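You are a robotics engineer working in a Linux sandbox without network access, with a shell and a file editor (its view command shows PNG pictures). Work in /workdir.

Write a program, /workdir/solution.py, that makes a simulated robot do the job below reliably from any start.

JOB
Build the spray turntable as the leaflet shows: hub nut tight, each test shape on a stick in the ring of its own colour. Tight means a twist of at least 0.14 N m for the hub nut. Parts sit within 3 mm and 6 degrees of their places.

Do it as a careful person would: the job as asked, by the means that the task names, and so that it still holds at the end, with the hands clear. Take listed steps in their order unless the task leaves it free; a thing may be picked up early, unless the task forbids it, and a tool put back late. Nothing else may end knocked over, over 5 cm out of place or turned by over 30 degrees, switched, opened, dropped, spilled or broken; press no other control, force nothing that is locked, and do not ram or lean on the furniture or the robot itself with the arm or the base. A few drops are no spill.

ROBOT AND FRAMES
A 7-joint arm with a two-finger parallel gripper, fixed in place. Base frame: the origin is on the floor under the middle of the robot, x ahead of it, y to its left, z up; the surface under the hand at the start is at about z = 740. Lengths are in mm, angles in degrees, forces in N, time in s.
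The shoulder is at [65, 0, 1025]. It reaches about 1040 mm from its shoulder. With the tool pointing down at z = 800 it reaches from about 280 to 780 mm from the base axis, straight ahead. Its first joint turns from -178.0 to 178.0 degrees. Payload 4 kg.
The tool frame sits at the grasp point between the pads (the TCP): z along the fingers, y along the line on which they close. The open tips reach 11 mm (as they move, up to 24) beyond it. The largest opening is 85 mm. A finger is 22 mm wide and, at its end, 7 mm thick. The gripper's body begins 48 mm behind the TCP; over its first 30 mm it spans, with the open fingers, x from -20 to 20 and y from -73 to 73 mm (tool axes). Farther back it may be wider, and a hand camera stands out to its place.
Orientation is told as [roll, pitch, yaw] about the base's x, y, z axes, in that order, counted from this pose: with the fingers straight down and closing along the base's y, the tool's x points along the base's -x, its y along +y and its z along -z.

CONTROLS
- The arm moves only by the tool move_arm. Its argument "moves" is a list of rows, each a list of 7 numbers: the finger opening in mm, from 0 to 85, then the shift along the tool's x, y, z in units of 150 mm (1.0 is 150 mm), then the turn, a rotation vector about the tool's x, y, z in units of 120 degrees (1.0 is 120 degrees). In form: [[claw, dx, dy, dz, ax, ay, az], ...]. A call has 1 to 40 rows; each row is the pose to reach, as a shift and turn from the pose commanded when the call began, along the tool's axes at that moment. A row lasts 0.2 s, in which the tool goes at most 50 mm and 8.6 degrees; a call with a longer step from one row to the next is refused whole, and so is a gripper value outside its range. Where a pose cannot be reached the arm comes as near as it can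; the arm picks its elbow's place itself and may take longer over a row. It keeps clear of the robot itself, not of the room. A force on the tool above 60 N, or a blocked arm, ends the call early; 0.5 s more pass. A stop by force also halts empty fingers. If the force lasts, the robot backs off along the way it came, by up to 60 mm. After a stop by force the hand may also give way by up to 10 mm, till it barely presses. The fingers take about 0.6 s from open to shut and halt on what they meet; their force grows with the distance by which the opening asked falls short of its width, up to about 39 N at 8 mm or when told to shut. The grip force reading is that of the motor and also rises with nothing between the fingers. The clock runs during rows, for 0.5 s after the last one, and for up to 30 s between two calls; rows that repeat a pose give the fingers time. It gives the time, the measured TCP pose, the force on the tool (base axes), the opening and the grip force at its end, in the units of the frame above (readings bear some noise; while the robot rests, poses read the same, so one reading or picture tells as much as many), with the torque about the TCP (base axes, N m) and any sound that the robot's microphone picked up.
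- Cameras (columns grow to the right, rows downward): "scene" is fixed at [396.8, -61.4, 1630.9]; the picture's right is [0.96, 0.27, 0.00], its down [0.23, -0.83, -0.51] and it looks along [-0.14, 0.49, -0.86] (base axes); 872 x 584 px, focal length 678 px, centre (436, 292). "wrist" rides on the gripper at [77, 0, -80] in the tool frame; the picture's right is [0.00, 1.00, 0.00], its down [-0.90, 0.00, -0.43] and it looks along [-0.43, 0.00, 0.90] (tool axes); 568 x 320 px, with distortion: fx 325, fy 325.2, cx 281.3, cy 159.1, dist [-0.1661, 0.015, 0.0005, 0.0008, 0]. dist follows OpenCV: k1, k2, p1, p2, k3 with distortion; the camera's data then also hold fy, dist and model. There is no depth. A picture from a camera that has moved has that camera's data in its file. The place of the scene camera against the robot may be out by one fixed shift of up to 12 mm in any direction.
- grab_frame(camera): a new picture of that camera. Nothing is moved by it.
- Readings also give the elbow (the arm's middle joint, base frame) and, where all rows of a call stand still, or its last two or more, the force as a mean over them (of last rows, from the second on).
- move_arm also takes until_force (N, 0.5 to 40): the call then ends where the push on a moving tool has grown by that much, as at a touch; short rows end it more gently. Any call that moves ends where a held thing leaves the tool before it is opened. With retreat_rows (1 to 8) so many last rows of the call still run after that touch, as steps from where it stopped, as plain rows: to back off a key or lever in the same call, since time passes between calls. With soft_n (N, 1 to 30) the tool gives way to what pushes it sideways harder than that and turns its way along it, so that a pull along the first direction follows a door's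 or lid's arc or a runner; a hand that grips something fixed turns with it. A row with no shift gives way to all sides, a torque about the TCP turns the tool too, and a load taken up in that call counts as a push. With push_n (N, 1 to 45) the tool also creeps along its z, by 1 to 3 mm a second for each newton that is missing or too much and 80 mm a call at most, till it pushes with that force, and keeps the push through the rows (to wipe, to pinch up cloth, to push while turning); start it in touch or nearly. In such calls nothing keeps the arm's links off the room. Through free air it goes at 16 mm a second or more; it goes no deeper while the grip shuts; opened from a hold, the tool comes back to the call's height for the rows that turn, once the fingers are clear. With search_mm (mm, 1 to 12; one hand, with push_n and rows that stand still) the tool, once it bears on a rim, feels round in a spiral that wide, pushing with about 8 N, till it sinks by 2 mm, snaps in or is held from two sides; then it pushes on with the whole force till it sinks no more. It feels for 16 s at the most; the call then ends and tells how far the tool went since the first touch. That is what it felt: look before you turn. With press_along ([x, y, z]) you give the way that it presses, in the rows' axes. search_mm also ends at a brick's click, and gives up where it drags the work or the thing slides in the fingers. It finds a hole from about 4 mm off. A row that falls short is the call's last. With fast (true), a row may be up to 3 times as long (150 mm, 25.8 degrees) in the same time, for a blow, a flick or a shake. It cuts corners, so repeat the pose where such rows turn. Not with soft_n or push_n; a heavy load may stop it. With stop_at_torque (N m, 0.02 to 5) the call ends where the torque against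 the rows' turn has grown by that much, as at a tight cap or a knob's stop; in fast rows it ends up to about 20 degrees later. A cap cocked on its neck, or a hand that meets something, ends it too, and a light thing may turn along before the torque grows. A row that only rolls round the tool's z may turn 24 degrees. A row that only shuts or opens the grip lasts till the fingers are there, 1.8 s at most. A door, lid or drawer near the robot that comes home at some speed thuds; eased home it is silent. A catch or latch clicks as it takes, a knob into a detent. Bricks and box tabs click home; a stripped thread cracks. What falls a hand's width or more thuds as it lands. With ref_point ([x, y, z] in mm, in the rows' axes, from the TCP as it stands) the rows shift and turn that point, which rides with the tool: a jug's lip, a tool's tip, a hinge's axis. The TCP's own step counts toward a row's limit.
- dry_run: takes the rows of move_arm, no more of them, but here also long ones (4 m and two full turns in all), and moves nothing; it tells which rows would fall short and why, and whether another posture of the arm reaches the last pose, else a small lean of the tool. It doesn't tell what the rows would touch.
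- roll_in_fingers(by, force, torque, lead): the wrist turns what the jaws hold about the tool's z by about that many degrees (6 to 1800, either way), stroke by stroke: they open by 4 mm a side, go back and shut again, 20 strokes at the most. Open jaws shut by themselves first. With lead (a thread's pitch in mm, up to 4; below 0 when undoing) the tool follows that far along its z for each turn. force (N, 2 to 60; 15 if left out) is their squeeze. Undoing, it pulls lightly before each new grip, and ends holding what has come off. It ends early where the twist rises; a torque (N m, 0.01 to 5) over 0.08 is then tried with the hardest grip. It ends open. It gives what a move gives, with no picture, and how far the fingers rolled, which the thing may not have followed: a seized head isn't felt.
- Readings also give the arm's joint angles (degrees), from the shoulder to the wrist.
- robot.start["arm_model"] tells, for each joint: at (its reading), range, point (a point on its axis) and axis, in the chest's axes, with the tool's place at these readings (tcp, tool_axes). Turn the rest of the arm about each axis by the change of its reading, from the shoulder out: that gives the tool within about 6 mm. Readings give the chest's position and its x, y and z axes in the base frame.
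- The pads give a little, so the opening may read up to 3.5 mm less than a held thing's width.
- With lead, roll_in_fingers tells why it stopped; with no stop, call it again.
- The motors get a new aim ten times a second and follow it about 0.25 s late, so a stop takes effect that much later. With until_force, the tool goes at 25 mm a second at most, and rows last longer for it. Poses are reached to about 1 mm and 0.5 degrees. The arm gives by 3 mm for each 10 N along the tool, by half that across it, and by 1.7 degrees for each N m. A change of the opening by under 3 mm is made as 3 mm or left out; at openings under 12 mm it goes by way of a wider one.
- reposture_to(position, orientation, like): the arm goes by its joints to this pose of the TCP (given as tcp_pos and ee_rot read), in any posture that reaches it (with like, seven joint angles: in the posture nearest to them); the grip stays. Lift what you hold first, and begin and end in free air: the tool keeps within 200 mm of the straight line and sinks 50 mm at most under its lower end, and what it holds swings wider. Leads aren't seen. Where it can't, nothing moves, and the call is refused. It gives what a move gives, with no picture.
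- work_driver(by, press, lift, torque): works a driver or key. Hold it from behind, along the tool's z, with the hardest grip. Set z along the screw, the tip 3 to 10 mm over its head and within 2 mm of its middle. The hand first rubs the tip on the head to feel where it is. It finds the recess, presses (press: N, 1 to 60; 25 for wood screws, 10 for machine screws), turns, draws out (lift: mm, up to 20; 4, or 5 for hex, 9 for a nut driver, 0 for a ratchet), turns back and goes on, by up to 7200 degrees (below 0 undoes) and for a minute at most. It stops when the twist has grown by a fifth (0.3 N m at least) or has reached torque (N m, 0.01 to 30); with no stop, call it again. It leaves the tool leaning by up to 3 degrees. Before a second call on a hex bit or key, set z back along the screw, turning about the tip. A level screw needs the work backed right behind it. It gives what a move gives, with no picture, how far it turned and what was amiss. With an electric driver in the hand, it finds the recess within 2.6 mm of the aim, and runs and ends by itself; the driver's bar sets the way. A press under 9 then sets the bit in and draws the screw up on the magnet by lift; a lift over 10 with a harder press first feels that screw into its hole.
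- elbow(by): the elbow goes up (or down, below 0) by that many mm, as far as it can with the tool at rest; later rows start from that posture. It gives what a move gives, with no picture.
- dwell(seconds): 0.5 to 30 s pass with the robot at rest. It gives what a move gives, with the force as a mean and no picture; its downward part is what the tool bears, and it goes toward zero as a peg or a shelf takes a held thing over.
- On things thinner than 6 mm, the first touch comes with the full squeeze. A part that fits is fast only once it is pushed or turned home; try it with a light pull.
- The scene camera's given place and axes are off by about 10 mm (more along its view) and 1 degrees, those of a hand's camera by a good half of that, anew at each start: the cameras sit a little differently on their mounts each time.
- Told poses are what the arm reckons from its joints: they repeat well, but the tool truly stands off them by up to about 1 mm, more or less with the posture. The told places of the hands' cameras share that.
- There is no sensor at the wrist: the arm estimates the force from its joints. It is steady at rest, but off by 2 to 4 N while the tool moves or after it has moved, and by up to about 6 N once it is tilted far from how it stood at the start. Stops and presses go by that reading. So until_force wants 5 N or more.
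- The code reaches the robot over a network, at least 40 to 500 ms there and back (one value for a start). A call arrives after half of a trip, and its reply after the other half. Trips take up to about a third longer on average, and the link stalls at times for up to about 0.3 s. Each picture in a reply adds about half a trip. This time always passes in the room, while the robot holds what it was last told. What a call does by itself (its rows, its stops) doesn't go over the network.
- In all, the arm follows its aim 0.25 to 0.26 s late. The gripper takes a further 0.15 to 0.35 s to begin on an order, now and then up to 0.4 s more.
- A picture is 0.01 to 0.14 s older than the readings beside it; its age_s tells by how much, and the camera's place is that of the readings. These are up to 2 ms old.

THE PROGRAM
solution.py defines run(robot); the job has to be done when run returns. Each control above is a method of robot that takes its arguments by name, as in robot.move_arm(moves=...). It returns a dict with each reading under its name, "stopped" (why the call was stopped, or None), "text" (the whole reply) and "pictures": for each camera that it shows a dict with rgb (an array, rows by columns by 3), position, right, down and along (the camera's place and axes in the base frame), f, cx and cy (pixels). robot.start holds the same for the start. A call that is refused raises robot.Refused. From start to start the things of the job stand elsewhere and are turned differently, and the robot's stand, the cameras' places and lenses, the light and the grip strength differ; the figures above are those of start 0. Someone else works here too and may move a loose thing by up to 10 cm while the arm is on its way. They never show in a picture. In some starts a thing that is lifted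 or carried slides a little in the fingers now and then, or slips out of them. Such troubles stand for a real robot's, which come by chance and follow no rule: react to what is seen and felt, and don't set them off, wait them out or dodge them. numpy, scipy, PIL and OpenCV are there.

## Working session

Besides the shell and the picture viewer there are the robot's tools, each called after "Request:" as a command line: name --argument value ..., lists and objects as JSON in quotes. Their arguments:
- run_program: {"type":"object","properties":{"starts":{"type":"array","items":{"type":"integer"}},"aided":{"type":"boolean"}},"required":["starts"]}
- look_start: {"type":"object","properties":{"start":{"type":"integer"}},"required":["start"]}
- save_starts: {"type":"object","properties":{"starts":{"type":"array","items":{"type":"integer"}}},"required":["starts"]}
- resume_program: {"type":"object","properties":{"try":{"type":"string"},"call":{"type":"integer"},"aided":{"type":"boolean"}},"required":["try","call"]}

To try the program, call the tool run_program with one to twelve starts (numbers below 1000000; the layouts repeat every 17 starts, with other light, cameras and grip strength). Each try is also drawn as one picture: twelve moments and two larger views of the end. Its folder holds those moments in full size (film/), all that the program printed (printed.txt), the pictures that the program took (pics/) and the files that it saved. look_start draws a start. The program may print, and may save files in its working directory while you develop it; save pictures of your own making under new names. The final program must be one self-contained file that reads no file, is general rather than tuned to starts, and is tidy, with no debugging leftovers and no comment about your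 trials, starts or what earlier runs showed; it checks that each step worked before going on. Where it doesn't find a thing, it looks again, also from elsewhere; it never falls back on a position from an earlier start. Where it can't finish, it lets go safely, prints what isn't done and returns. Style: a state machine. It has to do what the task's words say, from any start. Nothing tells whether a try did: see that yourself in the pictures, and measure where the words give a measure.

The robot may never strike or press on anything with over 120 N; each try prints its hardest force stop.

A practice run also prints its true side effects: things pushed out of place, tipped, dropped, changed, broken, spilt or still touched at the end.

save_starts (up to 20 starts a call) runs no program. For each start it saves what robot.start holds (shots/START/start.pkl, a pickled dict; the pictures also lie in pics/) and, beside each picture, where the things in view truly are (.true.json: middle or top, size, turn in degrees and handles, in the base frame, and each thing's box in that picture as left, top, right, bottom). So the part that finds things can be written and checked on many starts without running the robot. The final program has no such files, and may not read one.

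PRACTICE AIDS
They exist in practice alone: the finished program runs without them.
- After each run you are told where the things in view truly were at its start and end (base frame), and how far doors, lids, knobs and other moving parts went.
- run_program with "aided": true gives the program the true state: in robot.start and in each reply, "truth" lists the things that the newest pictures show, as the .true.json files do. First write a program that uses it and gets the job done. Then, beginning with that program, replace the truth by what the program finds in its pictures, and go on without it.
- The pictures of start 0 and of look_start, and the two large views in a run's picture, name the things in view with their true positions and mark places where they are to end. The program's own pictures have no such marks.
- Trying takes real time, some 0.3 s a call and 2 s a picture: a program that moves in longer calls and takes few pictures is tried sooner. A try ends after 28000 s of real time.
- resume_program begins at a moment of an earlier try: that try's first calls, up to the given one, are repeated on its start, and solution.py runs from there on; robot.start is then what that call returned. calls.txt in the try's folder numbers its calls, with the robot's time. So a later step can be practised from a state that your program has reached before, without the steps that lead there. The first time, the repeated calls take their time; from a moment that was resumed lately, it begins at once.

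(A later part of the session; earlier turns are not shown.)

View /workdir/v/m0.png

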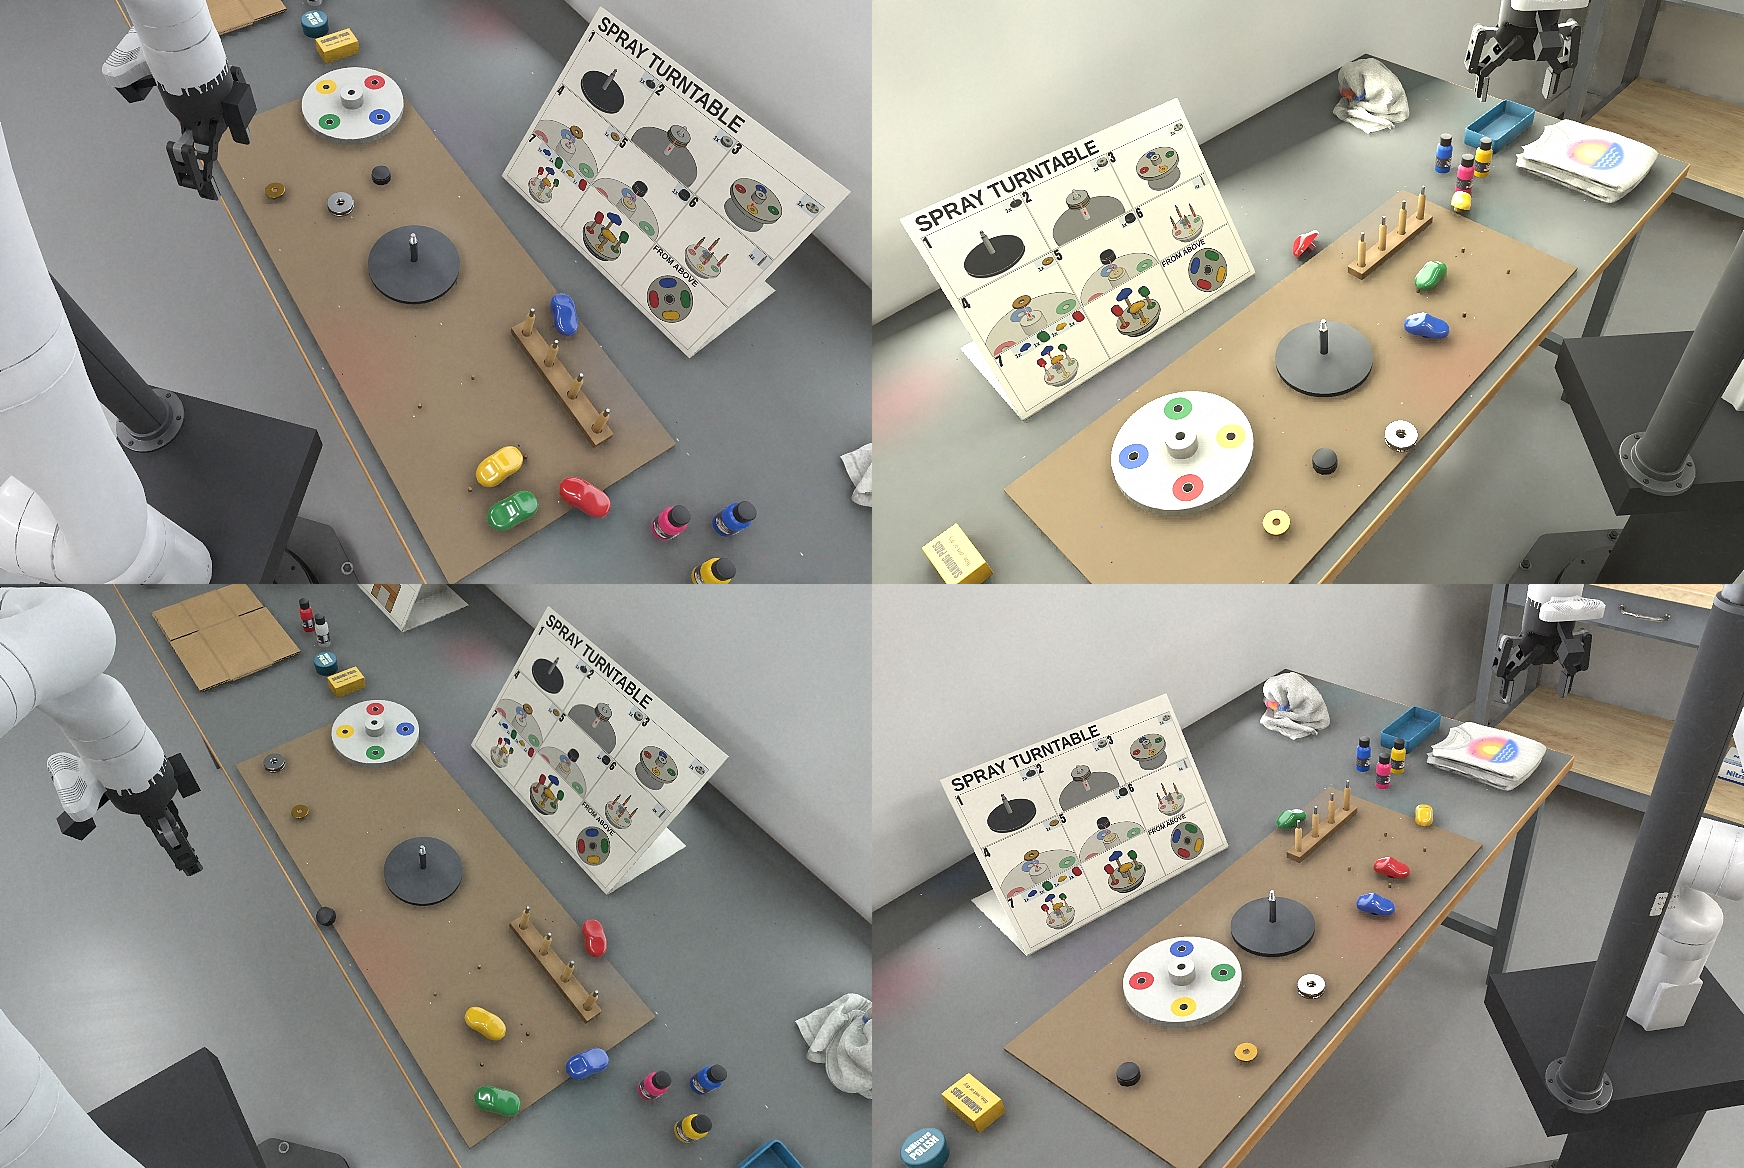

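View /workdir/v/m1.png

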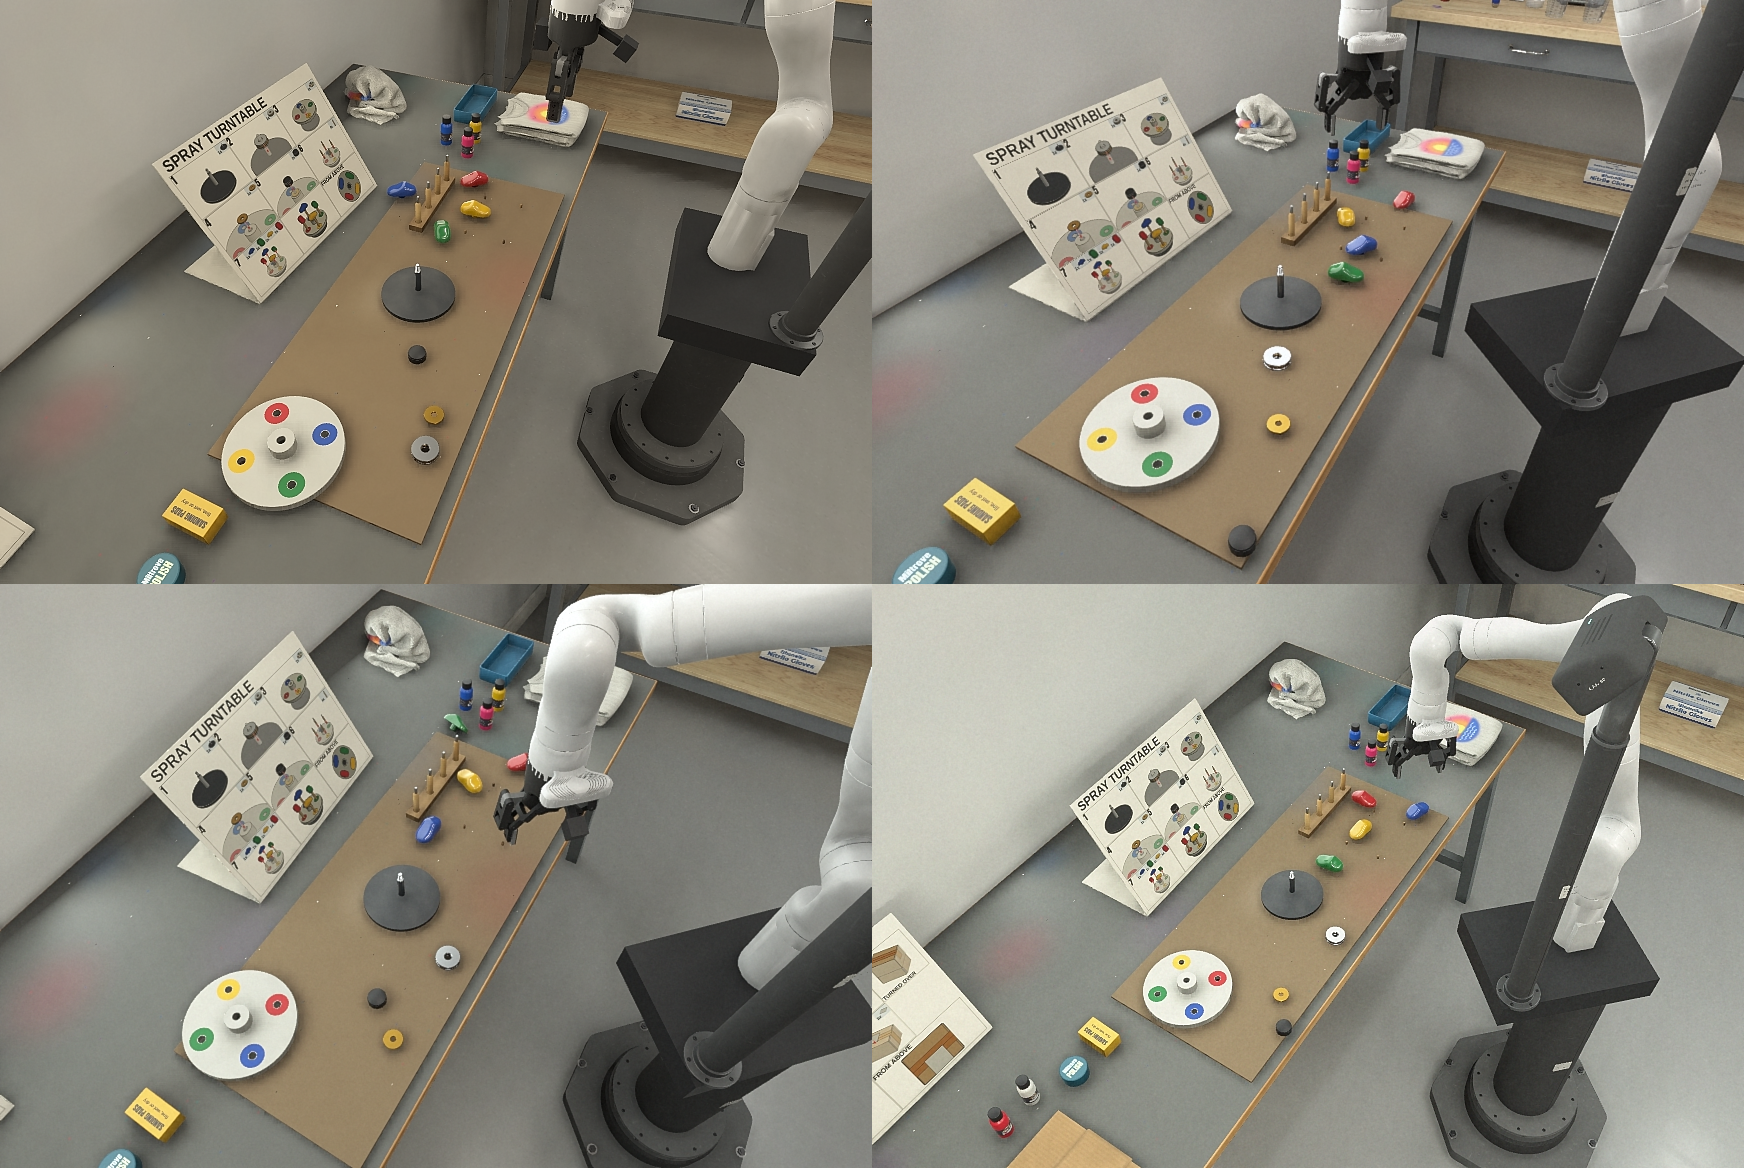

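View /workdir/v/m2.png

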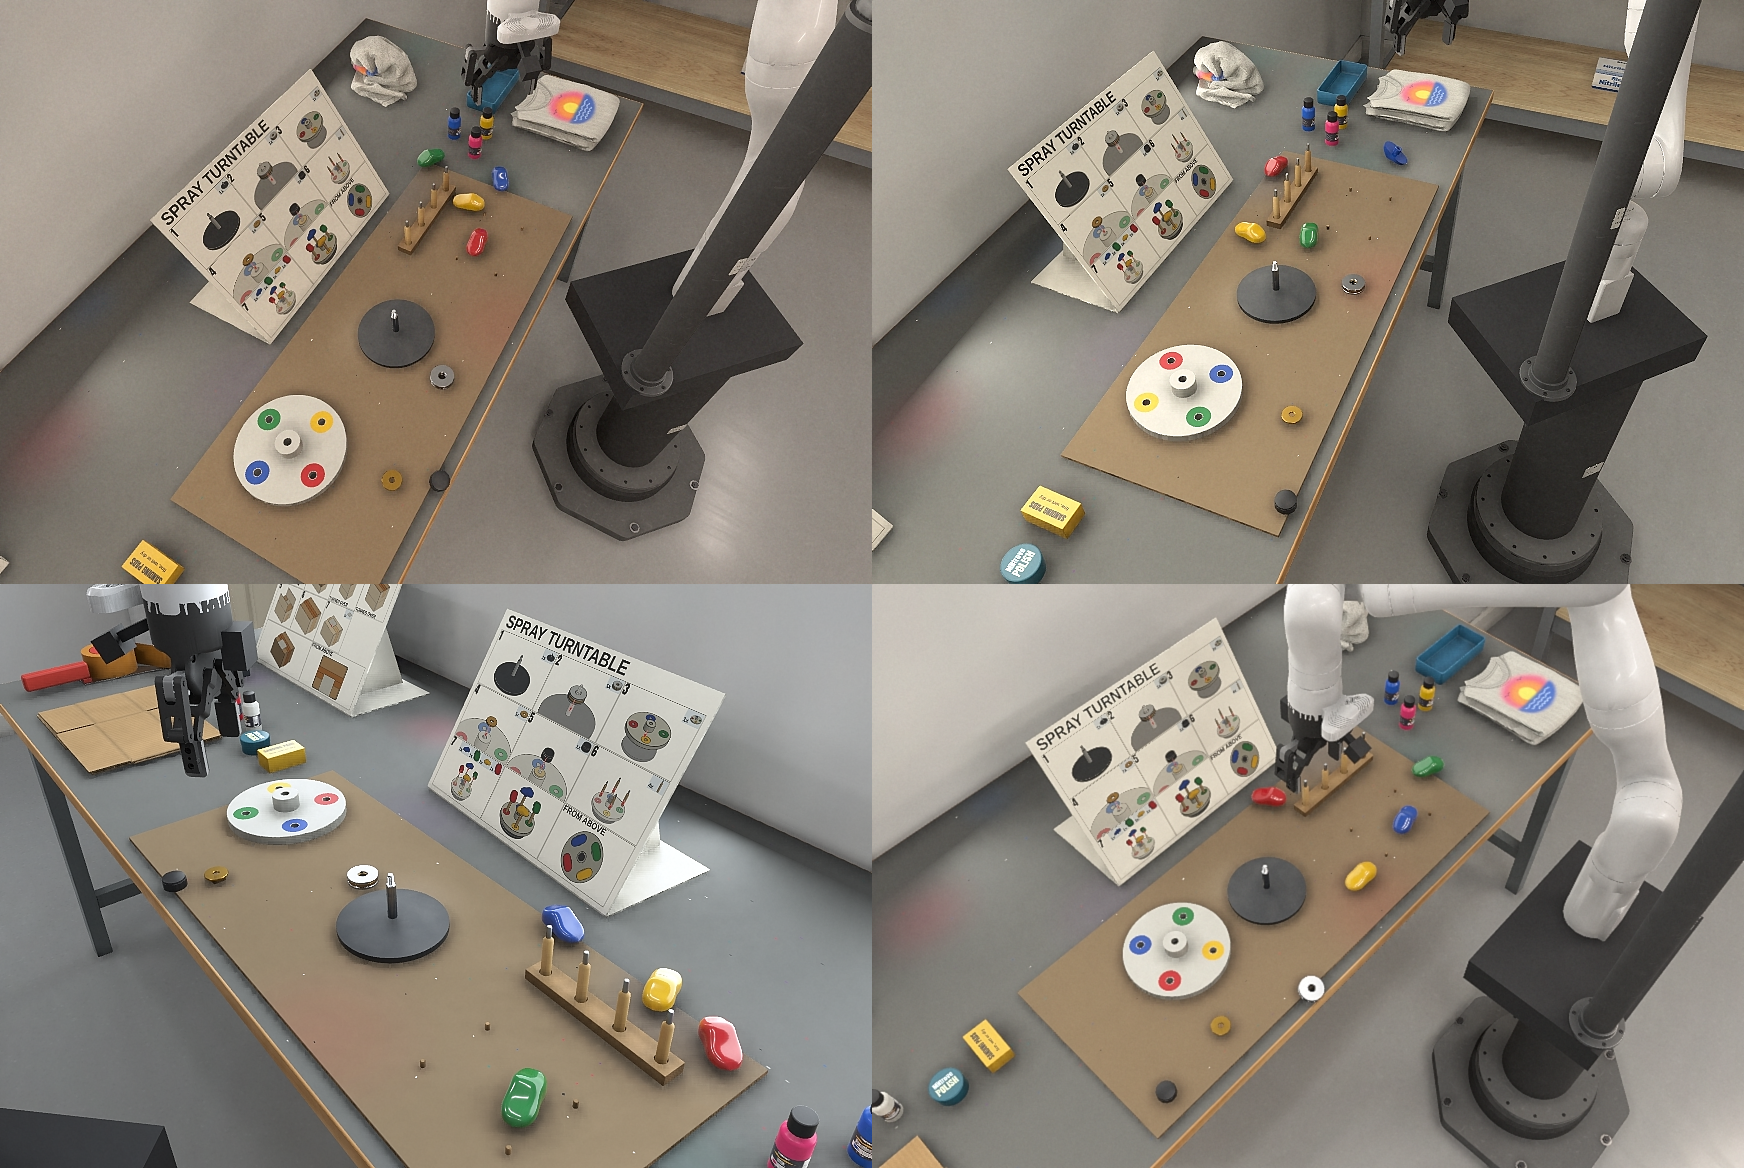

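View /workdir/v/m3.png

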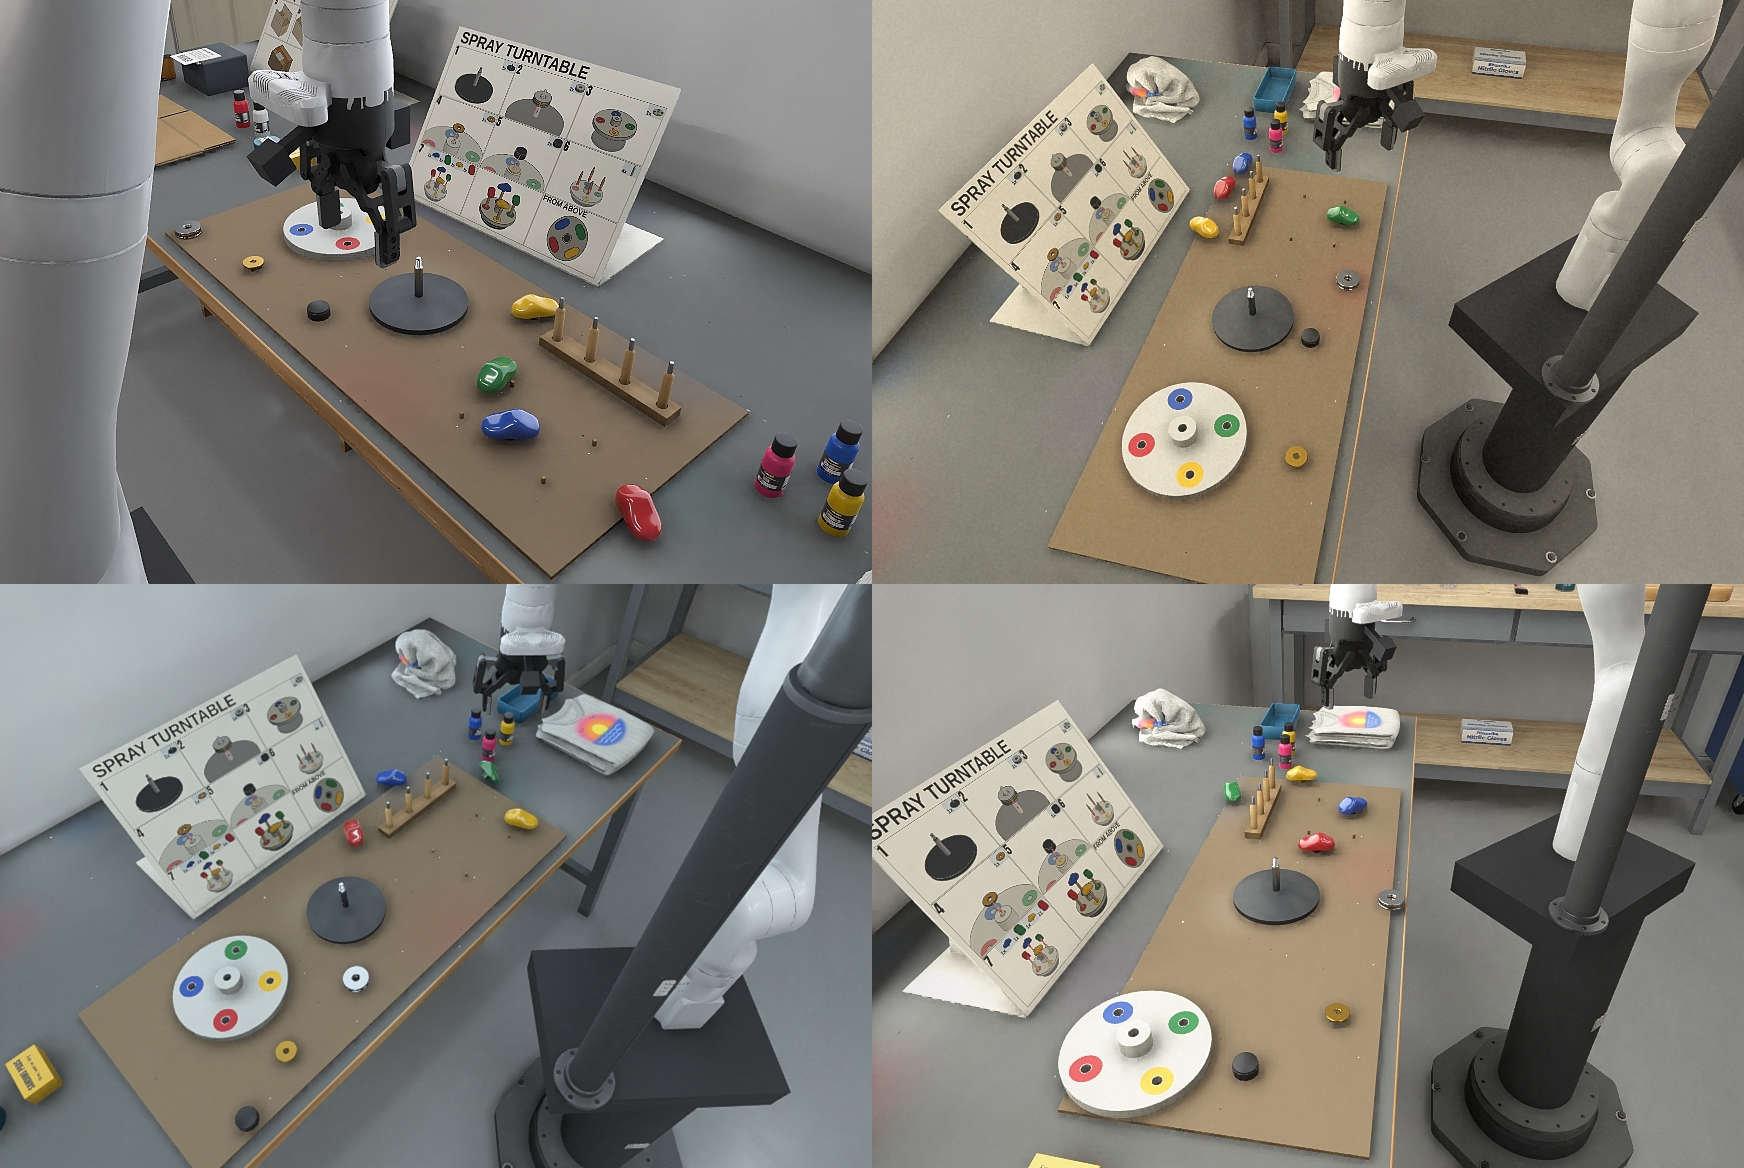

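```bash
cd /workdir; cat > explore_lib.py <<'E'
import numpy as np, cv2, json, pickle
from scipy.spatial.transform import Rotation as Rot
R0=np.diag([-1.,1,-1])
def rot_of(rpy): return Rot.from_euler('xyz',rpy,degrees=True).as_matrix()@R0
def rpy_of(R): return Rot.from_matrix(R@R0).as_euler('xyz',degrees=True)
class Arm:
    def __init__(s,robot):
        s.r=robot; s.last=robot.start; s.sync(); s.claw=85.
    def sync(s):
        s.p=np.array(s.last['tcp_pos'],float); s.R=rot_of(s.last['ee_rot'])
    def rows(s,p,R,claw,step=40,astep=8):
        d=s.R.T@(p-s.p); rv=Rot.from_matrix(s.R.T@R).as_rotvec(degrees=True)
        n=int(max(1,np.ceil(np.linalg.norm(d)/step),np.ceil(np.linalg.norm(rv)/astep)))
        return [[claw,*(d*k/n/150),*(rv*k/n/120)] for k in range(1,n+1)]
    def go(s,p=None,R=None,claw=None,step=40,hold=1,**kw):
        p=s.p if p is None else np.array(p,float); R=s.R if R is None else R
        if claw is not None: s.claw=claw
        rows=s.rows(p,R,s.claw,step); rows+= [rows[-1]]*hold
        s.last=s.r.move_arm(moves=[[float(x) for x in r] for r in rows],**kw)
        s.p,s.R=p,R
        if s.last['stopped']: s.sync()
        print('go',np.round(p,1),np.round(rpy_of(R),1),'->',s.last['text'].replace('\n',' | '))
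        return s.last
    def snap(s,name,cam='wrist'):
        r=s.r.grab_frame(camera=cam); p=r['pictures'][cam]
        cv2.imwrite(name+'.png',p['rgb'][...,::-1]); return r
CAM=np.array([77,0,-80.]); LOOK=np.array([-0.43,0,0.903])
def view_pose(target,dist,yaw,pitch):
    """pitch: tool pitch toward its look direction"""
    R=Rot.from_euler('z',yaw,degrees=True).as_matrix()@Rot.from_euler('y',-pitch,degrees=True).as_matrix()@R0
    c=np.array(target,float)-dist*(R@LOOK)
    return c-R@CAM,R
E
cat explore_lib.py > solution.py; cat >> solution.py <<'E'
def run(robot):
    a=Arm(robot)
    print(robot.start.keys())
    for i,(y,z) in enumerate([(440,940),(310,940),(180,940),(440,860),(310,860),(180,860),(440,790),(310,790),(180,790)]):
        x=722+(z-740)*0.47
        p,R=view_pose([x,y,z],215,0,35)
        a.go(p,R)
        if i==0: print(a.last.keys(), a.last['pictures'].keys())
        a.snap(f'leaf{i}')
    a.go([450,300,1000],rot_of([0,0,0]))
    for n,t in dict(foot=[508,350,800],platter=[535,539,770],washer=[380,585,755],nut=[364,715,755],bear=[319,439,752],car=[401,219,763],stick=[588,108,800]).items():
        p,R=view_pose(t,180,0,0)
        a.go(p+[0,0,60],R);a.go(p,R); a.snap(n); a.go(p+[0,0,60],R)
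E
```

```text
(no output)
```

Request:
run_program --starts '[11]' --aided true

```text
start 11: the program ran to its end; ended at 57 s after 47 calls; force stops 0; side effects: none; picture: runs/003_start11/film.png
truly, at the start (base frame, mm): thrust bearing middle [319.0, 439.0, 751.0], turned 2.0 degrees; platter middle [535.0, 539.0, 764.0], turned -97.0 degrees; washer middle [380.0, 585.0, 755.0], turned -90.0 degrees; holding stick middle [588.0, 163.0, 785.0], turned -90.0 degrees; test shape middle [650.0, 199.0, 763.0], turned 33.0 degrees; holding stick middle [588.0, 108.0, 785.0], turned -90.0 degrees; test shape middle [401.0, 219.0, 763.0], turned 88.0 degrees; holding stick middle [588.0, 53.0, 785.0], turned -90.0 degrees; test shape middle [473.0, -67.0, 763.0], turned 67.0 degrees; holding stick middle [588.0, -2.0, 785.0], turned -90.0 degrees; test shape middle [424.0, 65.0, 763.0], turned -75.0 degrees; hub nut middle [364.0, 715.0, 754.0], turned 98.0 degrees; turntable foot middle [508.0, 350.0, 786.0], turned -90.0 degrees; turntable board middle [498.0, 350.0, 750.0], turned -90.0 degrees; turntable leaflet middle [810.0, 310.0, 873.0], turned -90.0 degrees
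truly, at the end (base frame, mm): thrust bearing middle [319.0, 439.0, 751.0], turned 2.0 degrees; platter middle [535.0, 539.0, 764.0], turned -97.0 degrees; washer middle [380.0, 585.0, 755.0], turned -90.0 degrees; holding stick middle [588.0, 163.0, 785.0], turned -90.0 degrees; test shape middle [650.0, 199.0, 763.0], turned 33.0 degrees; holding stick middle [588.0, 108.0, 785.0], turned -90.0 degrees; test shape middle [401.0, 219.0, 763.0], turned 88.0 degrees; holding stick middle [588.0, 53.0, 785.0], turned -90.0 degrees; test shape middle [473.0, -67.0, 763.0], turned 67.0 degrees; holding stick middle [588.0, -2.0, 785.0], turned -90.0 degrees; test shape middle [424.0, 65.0, 763.0], turned -75.0 degrees; hub nut middle [364.0, 715.0, 754.0], turned 98.0 degrees; ink middle [588.0, -145.0, 777.0], turned -90.0 degrees; fixative middle [658.0, -180.0, 777.0], turned -90.0 degrees; thinner middle [593.0, -215.0, 777.0], turned -90.0 degrees; turntable leaflet middle [810.0, 310.0, 873.0], turned -90.0 degrees
11.8, 8.0, 48.5, 149.1] | elbow: [206.0, 16.0, 1419.0] | joints allow a turn about the tool's z of: [360.0, -90.0] | chest position: [0.0, 0.0, 1024.7] | chest axes: [[1.0, -0.0001, 0.0], [0.0001, 1.0, 0.0], [0.0, 0.0, 1.0]]
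go [400.6 219.  845.5] [0. 0. 0.] -> t: 50.6 | tcp_pos: [405.4, 148.7, 842.7] | ee_rot: [0.4, 0.0, 0.2] | wrist_force: [0.4, 0.2, 0.6] | torque: [0.01, 0.02, -0.01] | width: 85.2 | grasp_force: 0.1 | joint angles: [10.5, 27.4, -16.6, 116.2, 11.8, 37.7, 145.5] | elbow: [249.8, 29.0, 1399.0] | joints allow a turn about the tool's z of: [360.0, -80.0] | chest position: [0.0, 0.0, 1024.7] | chest axes: [[1.0, 0.0, 0.0], [0.0, 1.0, 0.0], [0.0, 0.0, 1.0]]
go [400.6 219.  905.5] [0. 0. 0.] -> t: 52.1 | tcp_pos: [405.7, 148.4, 903.1] | ee_rot: [0.4, -0.1, 0.2] | wrist_force: [-0.2, 0.7, 0.2] | torque: [0.05, -0.08, -0.07] | width: 85.2 | grasp_force: 0.0 | joint angles: [7.7, 20.9, -19.6, 111.7, 8.8, 48.5, 148.3] | elbow: [207.0, 13.8, 1419.0] | joints allow a turn about the tool's z of: [360.0, -90.0] | chest position: [0.0, 0.0, 1024.7] | chest axes: [[1.0, 0.0, 0.0], [0.0, 1.0, 0.0], [0.0, 0.0, 1.0]]
go [587.6 108.  942.5] [0. 0. 0.] -> t: 54.1 | tcp_pos: [592.8, 36.4, 939.9] | ee_rot: [0.4, 0.0, 0.2] | wrist_force: [0.2, 0.6, -0.4] | torque: [0.03, -0.01, -0.09] | width: 85.2 | grasp_force: 0.0 | joint angles: [-5.5, 36.5, -15.9, 76.5, 9.7, 68.3, 169.1] | elbow: [307.0, -29.2, 1364.0] | joints allow a turn about the tool's z of: [360.0, -40.0] | chest position: [0.0, 0.0, 1024.7] | chest axes: [[1.0, 0.0, 0.0], [0.0, 1.0, 0.0], [0.0, 0.0, 1.0]]
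go [587.6 108.  882.5] [0. 0. 0.] -> t: 55.3 | tcp_pos: [592.3, 37.6, 879.7] | ee_rot: [0.4, 0.0, 0.2] | wrist_force: [-0.1, 1.4, 0.4] | torque: [-0.19, -0.04, 0.08] | width: 85.2 | grasp_force: 0.1 | joint angles: [-6.7, 40.5, -18.0, 81.8, 13.0, 59.7, 166.4] | elbow: [329.0, -37.1, 1346.1] | joints allow a turn about the tool's z of: [360.0, -40.0] | chest position: [0.0, 0.0, 1024.7] | chest axes: [[1.0, 0.0, 0.0], [0.0, 1.0, 0.0], [0.0, 0.0, 1.0]]
go [587.6 108.  942.5] [0. 0. 0.] -> t: 56.8 | tcp_pos: [592.2, 36.7, 940.2] | ee_rot: [0.4, -0.1, 0.2] | wrist_force: [0.7, 0.7, -0.6] | torque: [-0.04, -0.01, -0.09] | width: 85.2 | grasp_force: 0.1 | joint angles: [-7.3, 36.8, -19.4, 76.7, 11.9, 68.4, 167.4] | elbow: [307.2, -38.0, 1363.1] | joints allow a turn about the tool's z of: [360.0, -40.0] | chest position: [0.0, 0.0, 1024.7] | chest axes: [[1.0, 0.0, 0.0], [0.0, 1.0, 0.0], [0.0, 0.0, 1.0]]
```

```bash
cd /workdir; ls runs/003_start11 runs/003_start11/pics | head -80; cut -c1-330 runs/003_start11/printed.txt | head -24; head -20 runs/003_start11/calls.txt | cut -c1-200
```

```text
runs/003_start11:
bear.png
calls.txt
car.png
film
film.png
foot.png
leaf0.png
leaf1.png
leaf2.png
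leaf3.png
leaf4.png
leaf5.png
leaf6.png
leaf7.png
leaf8.png
nut.png
pics
platter.png
printed.txt
solution.py
stick.png
washer.png

runs/003_start11/pics:
000_scene.json
000_scene.png
000_wrist.json
000_wrist.png
002_wrist.json
002_wrist.png
004_wrist.json
004_wrist.png
007_wrist.json
007_wrist.png
009_wrist.json
009_wrist.png
011_wrist.json
011_wrist.png
014_wrist.json
014_wrist.png
016_wrist.json
016_wrist.png
019_wrist.json
019_wrist.png
021_wrist.json
021_wrist.png
026_wrist.json
026_wrist.png
031_wrist.json
031_wrist.png
036_wrist.json
036_wrist.png
041_wrist.json
041_wrist.png
046_wrist.json
046_wrist.png
050_wrist.json
050_wrist.png
055_wrist.json
055_wrist.png
dict_keys(['stopped', 'text', 't', 'tcp_pos', 'ee_rot', 'wrist_force', 'torque', 'width', 'grasp_force', 'joint angles', 'elbow', 'chest position', 'chest axes', 'truth', 'pictures', 'arm_model'])
go [ 737.9  440.  1024.6] [  0. -35.   0.] -> t: 2.5 | tcp_pos: [737.8, 440.6, 1024.7] | ee_rot: [-0.1, -34.8, 0.0] | wrist_force: [0.7, 0.4, -1.5] | torque: [0.04, -0.2, -0.11] | width: 85.2 | grasp_force: 0.0 | joint angles: [40.1, 57.6, -5.4, 27.5, 29.0, 69.8, 134.0] | elbow: [335.0, 224.3, 1251.0] | joints allow a turn about
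dict_keys(['stopped', 'text', 't', 'tcp_pos', 'ee_rot', 'wrist_force', 'torque', 'width', 'grasp_force', 'joint angles', 'elbow', "joints allow a turn about the tool's z of", 'chest position', 'chest axes', 'truth', 'pictures']) dict_keys([])
go [ 737.9  310.  1024.6] [  0. -35.   0.] -> t: 4.4 | tcp_pos: [738.2, 309.9, 1024.7] | ee_rot: [-0.1, -35.0, 0.0] | wrist_force: [0.6, 1.3, -1.1] | torque: [-0.25, -0.16, -0.09] | width: 85.2 | grasp_force: 0.1 | joint angles: [29.3, 42.0, -5.1, 59.0, 27.6, 51.5, 135.8] | elbow: [307.9, 133.0, 1337.8] | joints allow a turn abo
go [ 737.9  180.  1024.6] [  0. -35.   0.] -> t: 6.2 | tcp_pos: [737.9, 180.0, 1024.9] | ee_rot: [-0.1, -35.0, 0.1] | wrist_force: [1.1, 1.8, -0.8] | torque: [-0.27, -0.01, -0.37] | width: 85.2 | grasp_force: 0.0 | joint angles: [14.6, 34.1, -9.0, 74.0, 25.7, 41.5, 144.7] | elbow: [289.0, 53.9, 1373.9] | joints allow a turn abou
go [700.3 440.  944.6] [  0. -35.   0.] -> t: 8.8 | tcp_pos: [700.5, 439.9, 944.3] | ee_rot: [-0.1, -35.0, 0.0] | wrist_force: [0.5, 0.4, -1.1] | torque: [0.04, -0.17, -0.16] | width: 85.2 | grasp_force: 0.1 | joint angles: [43.0, 52.9, -1.3, 52.1, 31.3, 52.5, 122.1] | elbow: [309.0, 224.9, 1279.0] | joints allow a turn about th
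go [700.3 310.  944.6] [  0. -35.   0.] -> t: 10.6 | tcp_pos: [700.1, 309.5, 945.3] | ee_rot: [-0.1, -35.0, 0.0] | wrist_force: [0.6, 0.3, -0.2] | torque: [0.01, -0.14, -0.17] | width: 85.2 | grasp_force: 0.0 | joint angles: [32.7, 41.2, -1.9, 75.8, 33.7, 37.6, 123.8] | elbow: [296.0, 145.0, 1342.0] | joints allow a turn about t
go [700.3 180.  944.6] [  0. -35.   0.] -> t: 12.5 | tcp_pos: [700.7, 179.5, 944.7] | ee_rot: [-0.1, -34.9, 0.0] | wrist_force: [0.9, 1.2, -0.7] | torque: [-0.23, -0.06, -0.23] | width: 85.2 | grasp_force: 0.0 | joint angles: [18.7, 34.2, -3.8, 89.6, 32.7, 26.8, 133.2] | elbow: [285.9, 71.0, 1373.2] | joints allow a turn about t
go [667.4 440.  874.6] [  0. -35.   0.] -> t: 15.7 | tcp_pos: [668.3, 439.1, 874.6] | ee_rot: [-0.1, -35.0, 0.0] | wrist_force: [0.8, 0.6, -0.5] | torque: [-0.09, -0.17, -0.08] | width: 85.2 | grasp_force: 0.1 | joint angles: [46.8, 53.4, 3.0, 64.6, 34.1, 41.5, 112.6] | elbow: [295.0, 243.1, 1275.9] | joints allow a turn about t
go [667.4 310.  874.6] [  0. -35.   0.] -> t: 18.2 | tcp_pos: [668.1, 310.6, 874.8] | ee_rot: [-0.1, -35.0, 0.1] | wrist_force: [1.6, 1.2, -1.0] | torque: [-0.1, 0.0, -0.14] | width: 85.2 | grasp_force: 0.1 | joint angles: [39.4, 43.5, 6.2, 86.4, 37.5, 26.0, 113.5] | elbow: [288.0, 179.9, 1330.0] | joints allow a turn about the 
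go [667.4 180.  874.6] [  0. -35.   0.] -> t: 20.1 | tcp_pos: [667.4, 180.5, 874.9] | ee_rot: [-0.1, -35.0, 0.1] | wrist_force: [2.0, 1.7, -0.8] | torque: [-0.18, 0.1, -0.21] | width: 85.2 | grasp_force: 0.0 | joint angles: [26.9, 37.1, 6.4, 100.5, 42.6, 13.5, 118.0] | elbow: [289.0, 110.1, 1360.0] | joints allow a turn about th
go [ 450.  300. 1000.] [0. 0. 0.] -> t: 22.5 | tcp_pos: [450.3, 300.3, 1000.1] | ee_rot: [0.0, 0.1, 0.2] | wrist_force: [0.0, -0.1, 0.0] | torque: [0.15, -0.16, 0.04] | width: 85.2 | grasp_force: 0.1 | joint angles: [23.8, 29.0, -22.3, 78.9, 10.9, 74.3, 133.7] | elbow: [246.8, 76.3, 1394.0] | joints allow a turn about the tool's
go [507.6 350.  942.5] [0. 0. 0.] -> t: 24.1 | tcp_pos: [507.8, 350.5, 942.0] | ee_rot: [-0.1, 0.2, 0.2] | wrist_force: [-0.6, 0.3, -0.1] | torque: [0.14, -0.15, -0.07] | width: 85.2 | grasp_force: 0.0 | joint angles: [28.5, 41.5, -18.8, 67.3, 12.8, 73.3, 133.6] | elbow: [305.9, 126.9, 1341.0] | joints allow a turn about the too
go [507.6 350.  882.5] [0. 0. 0.] -> t: 25.3 | tcp_pos: [508.3, 350.5, 882.0] | ee_rot: [-0.1, 0.2, 0.1] | wrist_force: [0.2, 1.4, 0.2] | torque: [-0.21, -0.01, 0.0] | width: 85.2 | grasp_force: 0.1 | joint angles: [28.3, 44.9, -18.4, 72.6, 14.2, 64.9, 132.3] | elbow: [323.0, 134.9, 1324.1] | joints allow a turn about the tool's
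go [507.6 350.  942.5] [0. 0. 0.] -> t: 26.7 | tcp_pos: [507.8, 349.9, 942.5] | ee_rot: [0.0, 0.1, 0.2] | wrist_force: [0.4, 0.8, 0.4] | torque: [-0.09, 0.1, -0.08] | width: 85.2 | grasp_force: 0.0 | joint angles: [28.1, 41.5, -19.6, 67.3, 13.4, 73.4, 133.2] | elbow: [308.0, 125.1, 1341.1] | joints allow a turn about the tool's 
go [534.6 539.  912.5] [0. 0. 0.] -> t: 29.1 | tcp_pos: [532.7, 529.0, 912.9] | ee_rot: [0.2, -0.2, -0.3] | wrist_force: [0.7, 0.6, 0.2] | torque: [0.01, 0.01, 0.04] | width: 85.2 | grasp_force: 0.1 | joint angles: [47.9, 73.8, -14.2, 2.1, 14.0, 103.9, 131.3] | elbow: [335.0, 296.0, 1144.0] | out of reach, approached as far as t
go [534.6 539.  852.5] [0. 0. 0.] -> t: 30.6 | tcp_pos: [532.8, 529.2, 852.9] | ee_rot: [0.2, -0.2, 0.2] | wrist_force: [0.1, 0.8, 0.7] | torque: [-0.02, 0.05, 0.01] | width: 85.2 | grasp_force: 0.1 | joint angles: [45.7, 70.2, -14.6, 22.0, 13.7, 88.3, 129.0] | elbow: [339.9, 278.7, 1169.0] | joints allow a turn about the tool's
go [534.6 539.  912.5] [0. 0. 0.] -> t: 32.2 | tcp_pos: [532.7, 528.6, 913.8] | ee_rot: [0.3, -0.2, 0.2] | wrist_force: [1.6, 0.6, -1.0] | torque: [-0.1, 0.17, 0.04] | width: 85.2 | grasp_force: 0.0 | joint angles: [47.7, 72.9, -14.0, 3.9, 13.7, 102.9, 131.5] | elbow: [335.0, 292.8, 1150.1] | joints allow a turn about the tool's
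go [379.6 585.  897.5] [0. 0. 0.] -> t: 34.3 | tcp_pos: [377.3, 574.5, 897.8] | ee_rot: [0.2, -0.2, 0.2] | wrist_force: [-0.3, 1.5, 0.0] | torque: [-0.2, -0.1, 0.04] | width: 85.2 | grasp_force: 0.1 | joint angles: [55.8, 56.3, -15.6, 44.8, 13.2, 79.9, 113.2] | elbow: [261.0, 286.1, 1260.1] | joints allow a turn about the tool's
go [379.6 585.  837.5] [0. 0. 0.] -> t: 35.5 | tcp_pos: [378.4, 574.8, 837.4] | ee_rot: [0.2, -0.1, 0.1] | wrist_force: [-0.3, 1.4, 0.2] | torque: [-0.08, -0.06, 0.01] | width: 85.2 | grasp_force: 0.0 | joint angles: [55.4, 59.3, -15.5, 49.8, 14.0, 72.1, 112.4] | elbow: [269.9, 294.1, 1240.9] | joints allow a turn about the tool
go [379.6 585.  897.5] [0. 0. 0.] -> t: 36.9 | tcp_pos: [377.1, 574.8, 898.4] | ee_rot: [0.2, -0.2, 0.2] | wrist_force: [1.0, 1.9, -0.1] | torque: [-0.2, 0.06, 0.06] | width: 85.2 | grasp_force: 0.0 | joint angles: [55.7, 56.3, -16.2, 44.7, 13.7, 80.0, 113.0] | elbow: [262.0, 285.0, 1259.1] | joints allow a turn about the tool's
go [363.6 715.  897.5] [0. 0. 0.] -> t: 38.7 | tcp_pos: [368.2, 644.1, 897.4] | ee_rot: [0.3, -0.1, 0.2] | wrist_force: [1.1, 0.7, -0.5] | torque: [-0.01, 0.12, 0.0] | width: 85.2 | grasp_force: 0.0 | joint angles: [64.2, 75.4, -14.2, 1.3, 14.1, 103.0, 115.7] | elbow: [242.0, 364.1, 1133.0] | out of reach, approached as far as t
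go [363.6 715.  837.5] [0. 0. 0.] -> t: 40.0 | tcp_pos: [368.9, 644.5, 837.2] | ee_rot: [0.3, -0.1, 0.2] | wrist_force: [0.3, 1.0, -0.1] | torque: [-0.1, -0.02, 0.0] | width: 85.2 | grasp_force: 0.1 | joint angles: [62.1, 72.0, -14.4, 20.5, 13.6, 87.7, 113.1] | elbow: [252.0, 350.9, 1156.1] | joints allow a turn about the tool's
go [363.6 715.  897.5] [0. 0. 0.] -> t: 41.6 | tcp_pos: [369.2, 644.3, 898.1] | ee_rot: [0.5, -0.1, 0.2] | wrist_force: [0.5, 0.4, 0.7] | torque: [-0.02, -0.01, -0.09] | width: 85.2 | grasp_force: 0.0 | joint angles: [64.0, 74.6, -13.8, 2.9, 13.5, 102.0, 115.5] | elbow: [243.1, 361.9, 1138.0] | joints allow a turn about the tool
1 2.5 s move_arm
2 2.7 s grab_frame
3 4.4 s move_arm
4 4.5 s grab_frame
5 6.2 s move_arm
6 6.3 s grab_frame
7 8.8 s move_arm
8 8.9 s grab_frame
9 10.6 s move_arm
10 10.8 s grab_frame
11 12.5 s move_arm
12 12.6 s grab_frame
13 15.7 s move_arm
14 15.8 s grab_frame
15 18.2 s move_arm
16 18.4 s grab_frame
17 20.1 s move_arm
18 20.2 s grab_frame
19 22.5 s move_arm
20 24.1 s move_arm
```

```bash
cd /workdir; cat > mont.py <<'E'
import cv2,sys,numpy as np
out,cols,scale=sys.argv[1],int(sys.argv[2]),float(sys.argv[3])
ims=[cv2.imread(f) for f in sys.argv[4:]]
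ims=[cv2.resize(i,None,fx=scale,fy=scale,interpolation=cv2.INTER_CUBIC if scale>1 else cv2.INTER_AREA) for i in ims]
h=max(i.shape[0] for i in ims);w=max(i.shape[1] for i in ims)
rows=(len(ims)+cols-1)//cols
M=np.zeros((rows*h,cols*w,3),np.uint8)
for k,i in enumerate(ims): M[k//cols*h:k//cols*h+i.shape[0],k%cols*w:k%cols*w+i.shape[1]]=i
cv2.imwrite(out,M)
E
cd runs/003_start11; python3 ../../mont.py ../../v/a.png 3 1 leaf?.png;  python3 ../../mont.py ../../v/b.png 3 1 foot.png platter.png washer.png nut.png bear.png car.png stick.png; grep -m1 "out of reach" printed.txt
```

```text
go [534.6 539.  912.5] [0. 0. 0.] -> t: 29.1 | tcp_pos: [532.7, 529.0, 912.9] | ee_rot: [0.2, -0.2, -0.3] | wrist_force: [0.7, 0.6, 0.2] | torque: [0.01, 0.01, 0.04] | width: 85.2 | grasp_force: 0.1 | joint angles: [47.9, 73.8, -14.2, 2.1, 14.0, 103.9, 131.3] | elbow: [335.0, 296.0, 1144.0] | out of reach, approached as far as the arm can: row 5 (row 5: joint 4 at its end (1 is at the shoulder); short by 11.0 mm and 0.0 degrees) | joints allow a turn about the tool's z of: [300.0, -40.0] | chest position: [0.0, 0.0, 1024.7] | chest axes: [[1.0, 0.0, 0.0], [0.0, 1.0, 0.0], [0.0, 0.0, 1.0]]
```

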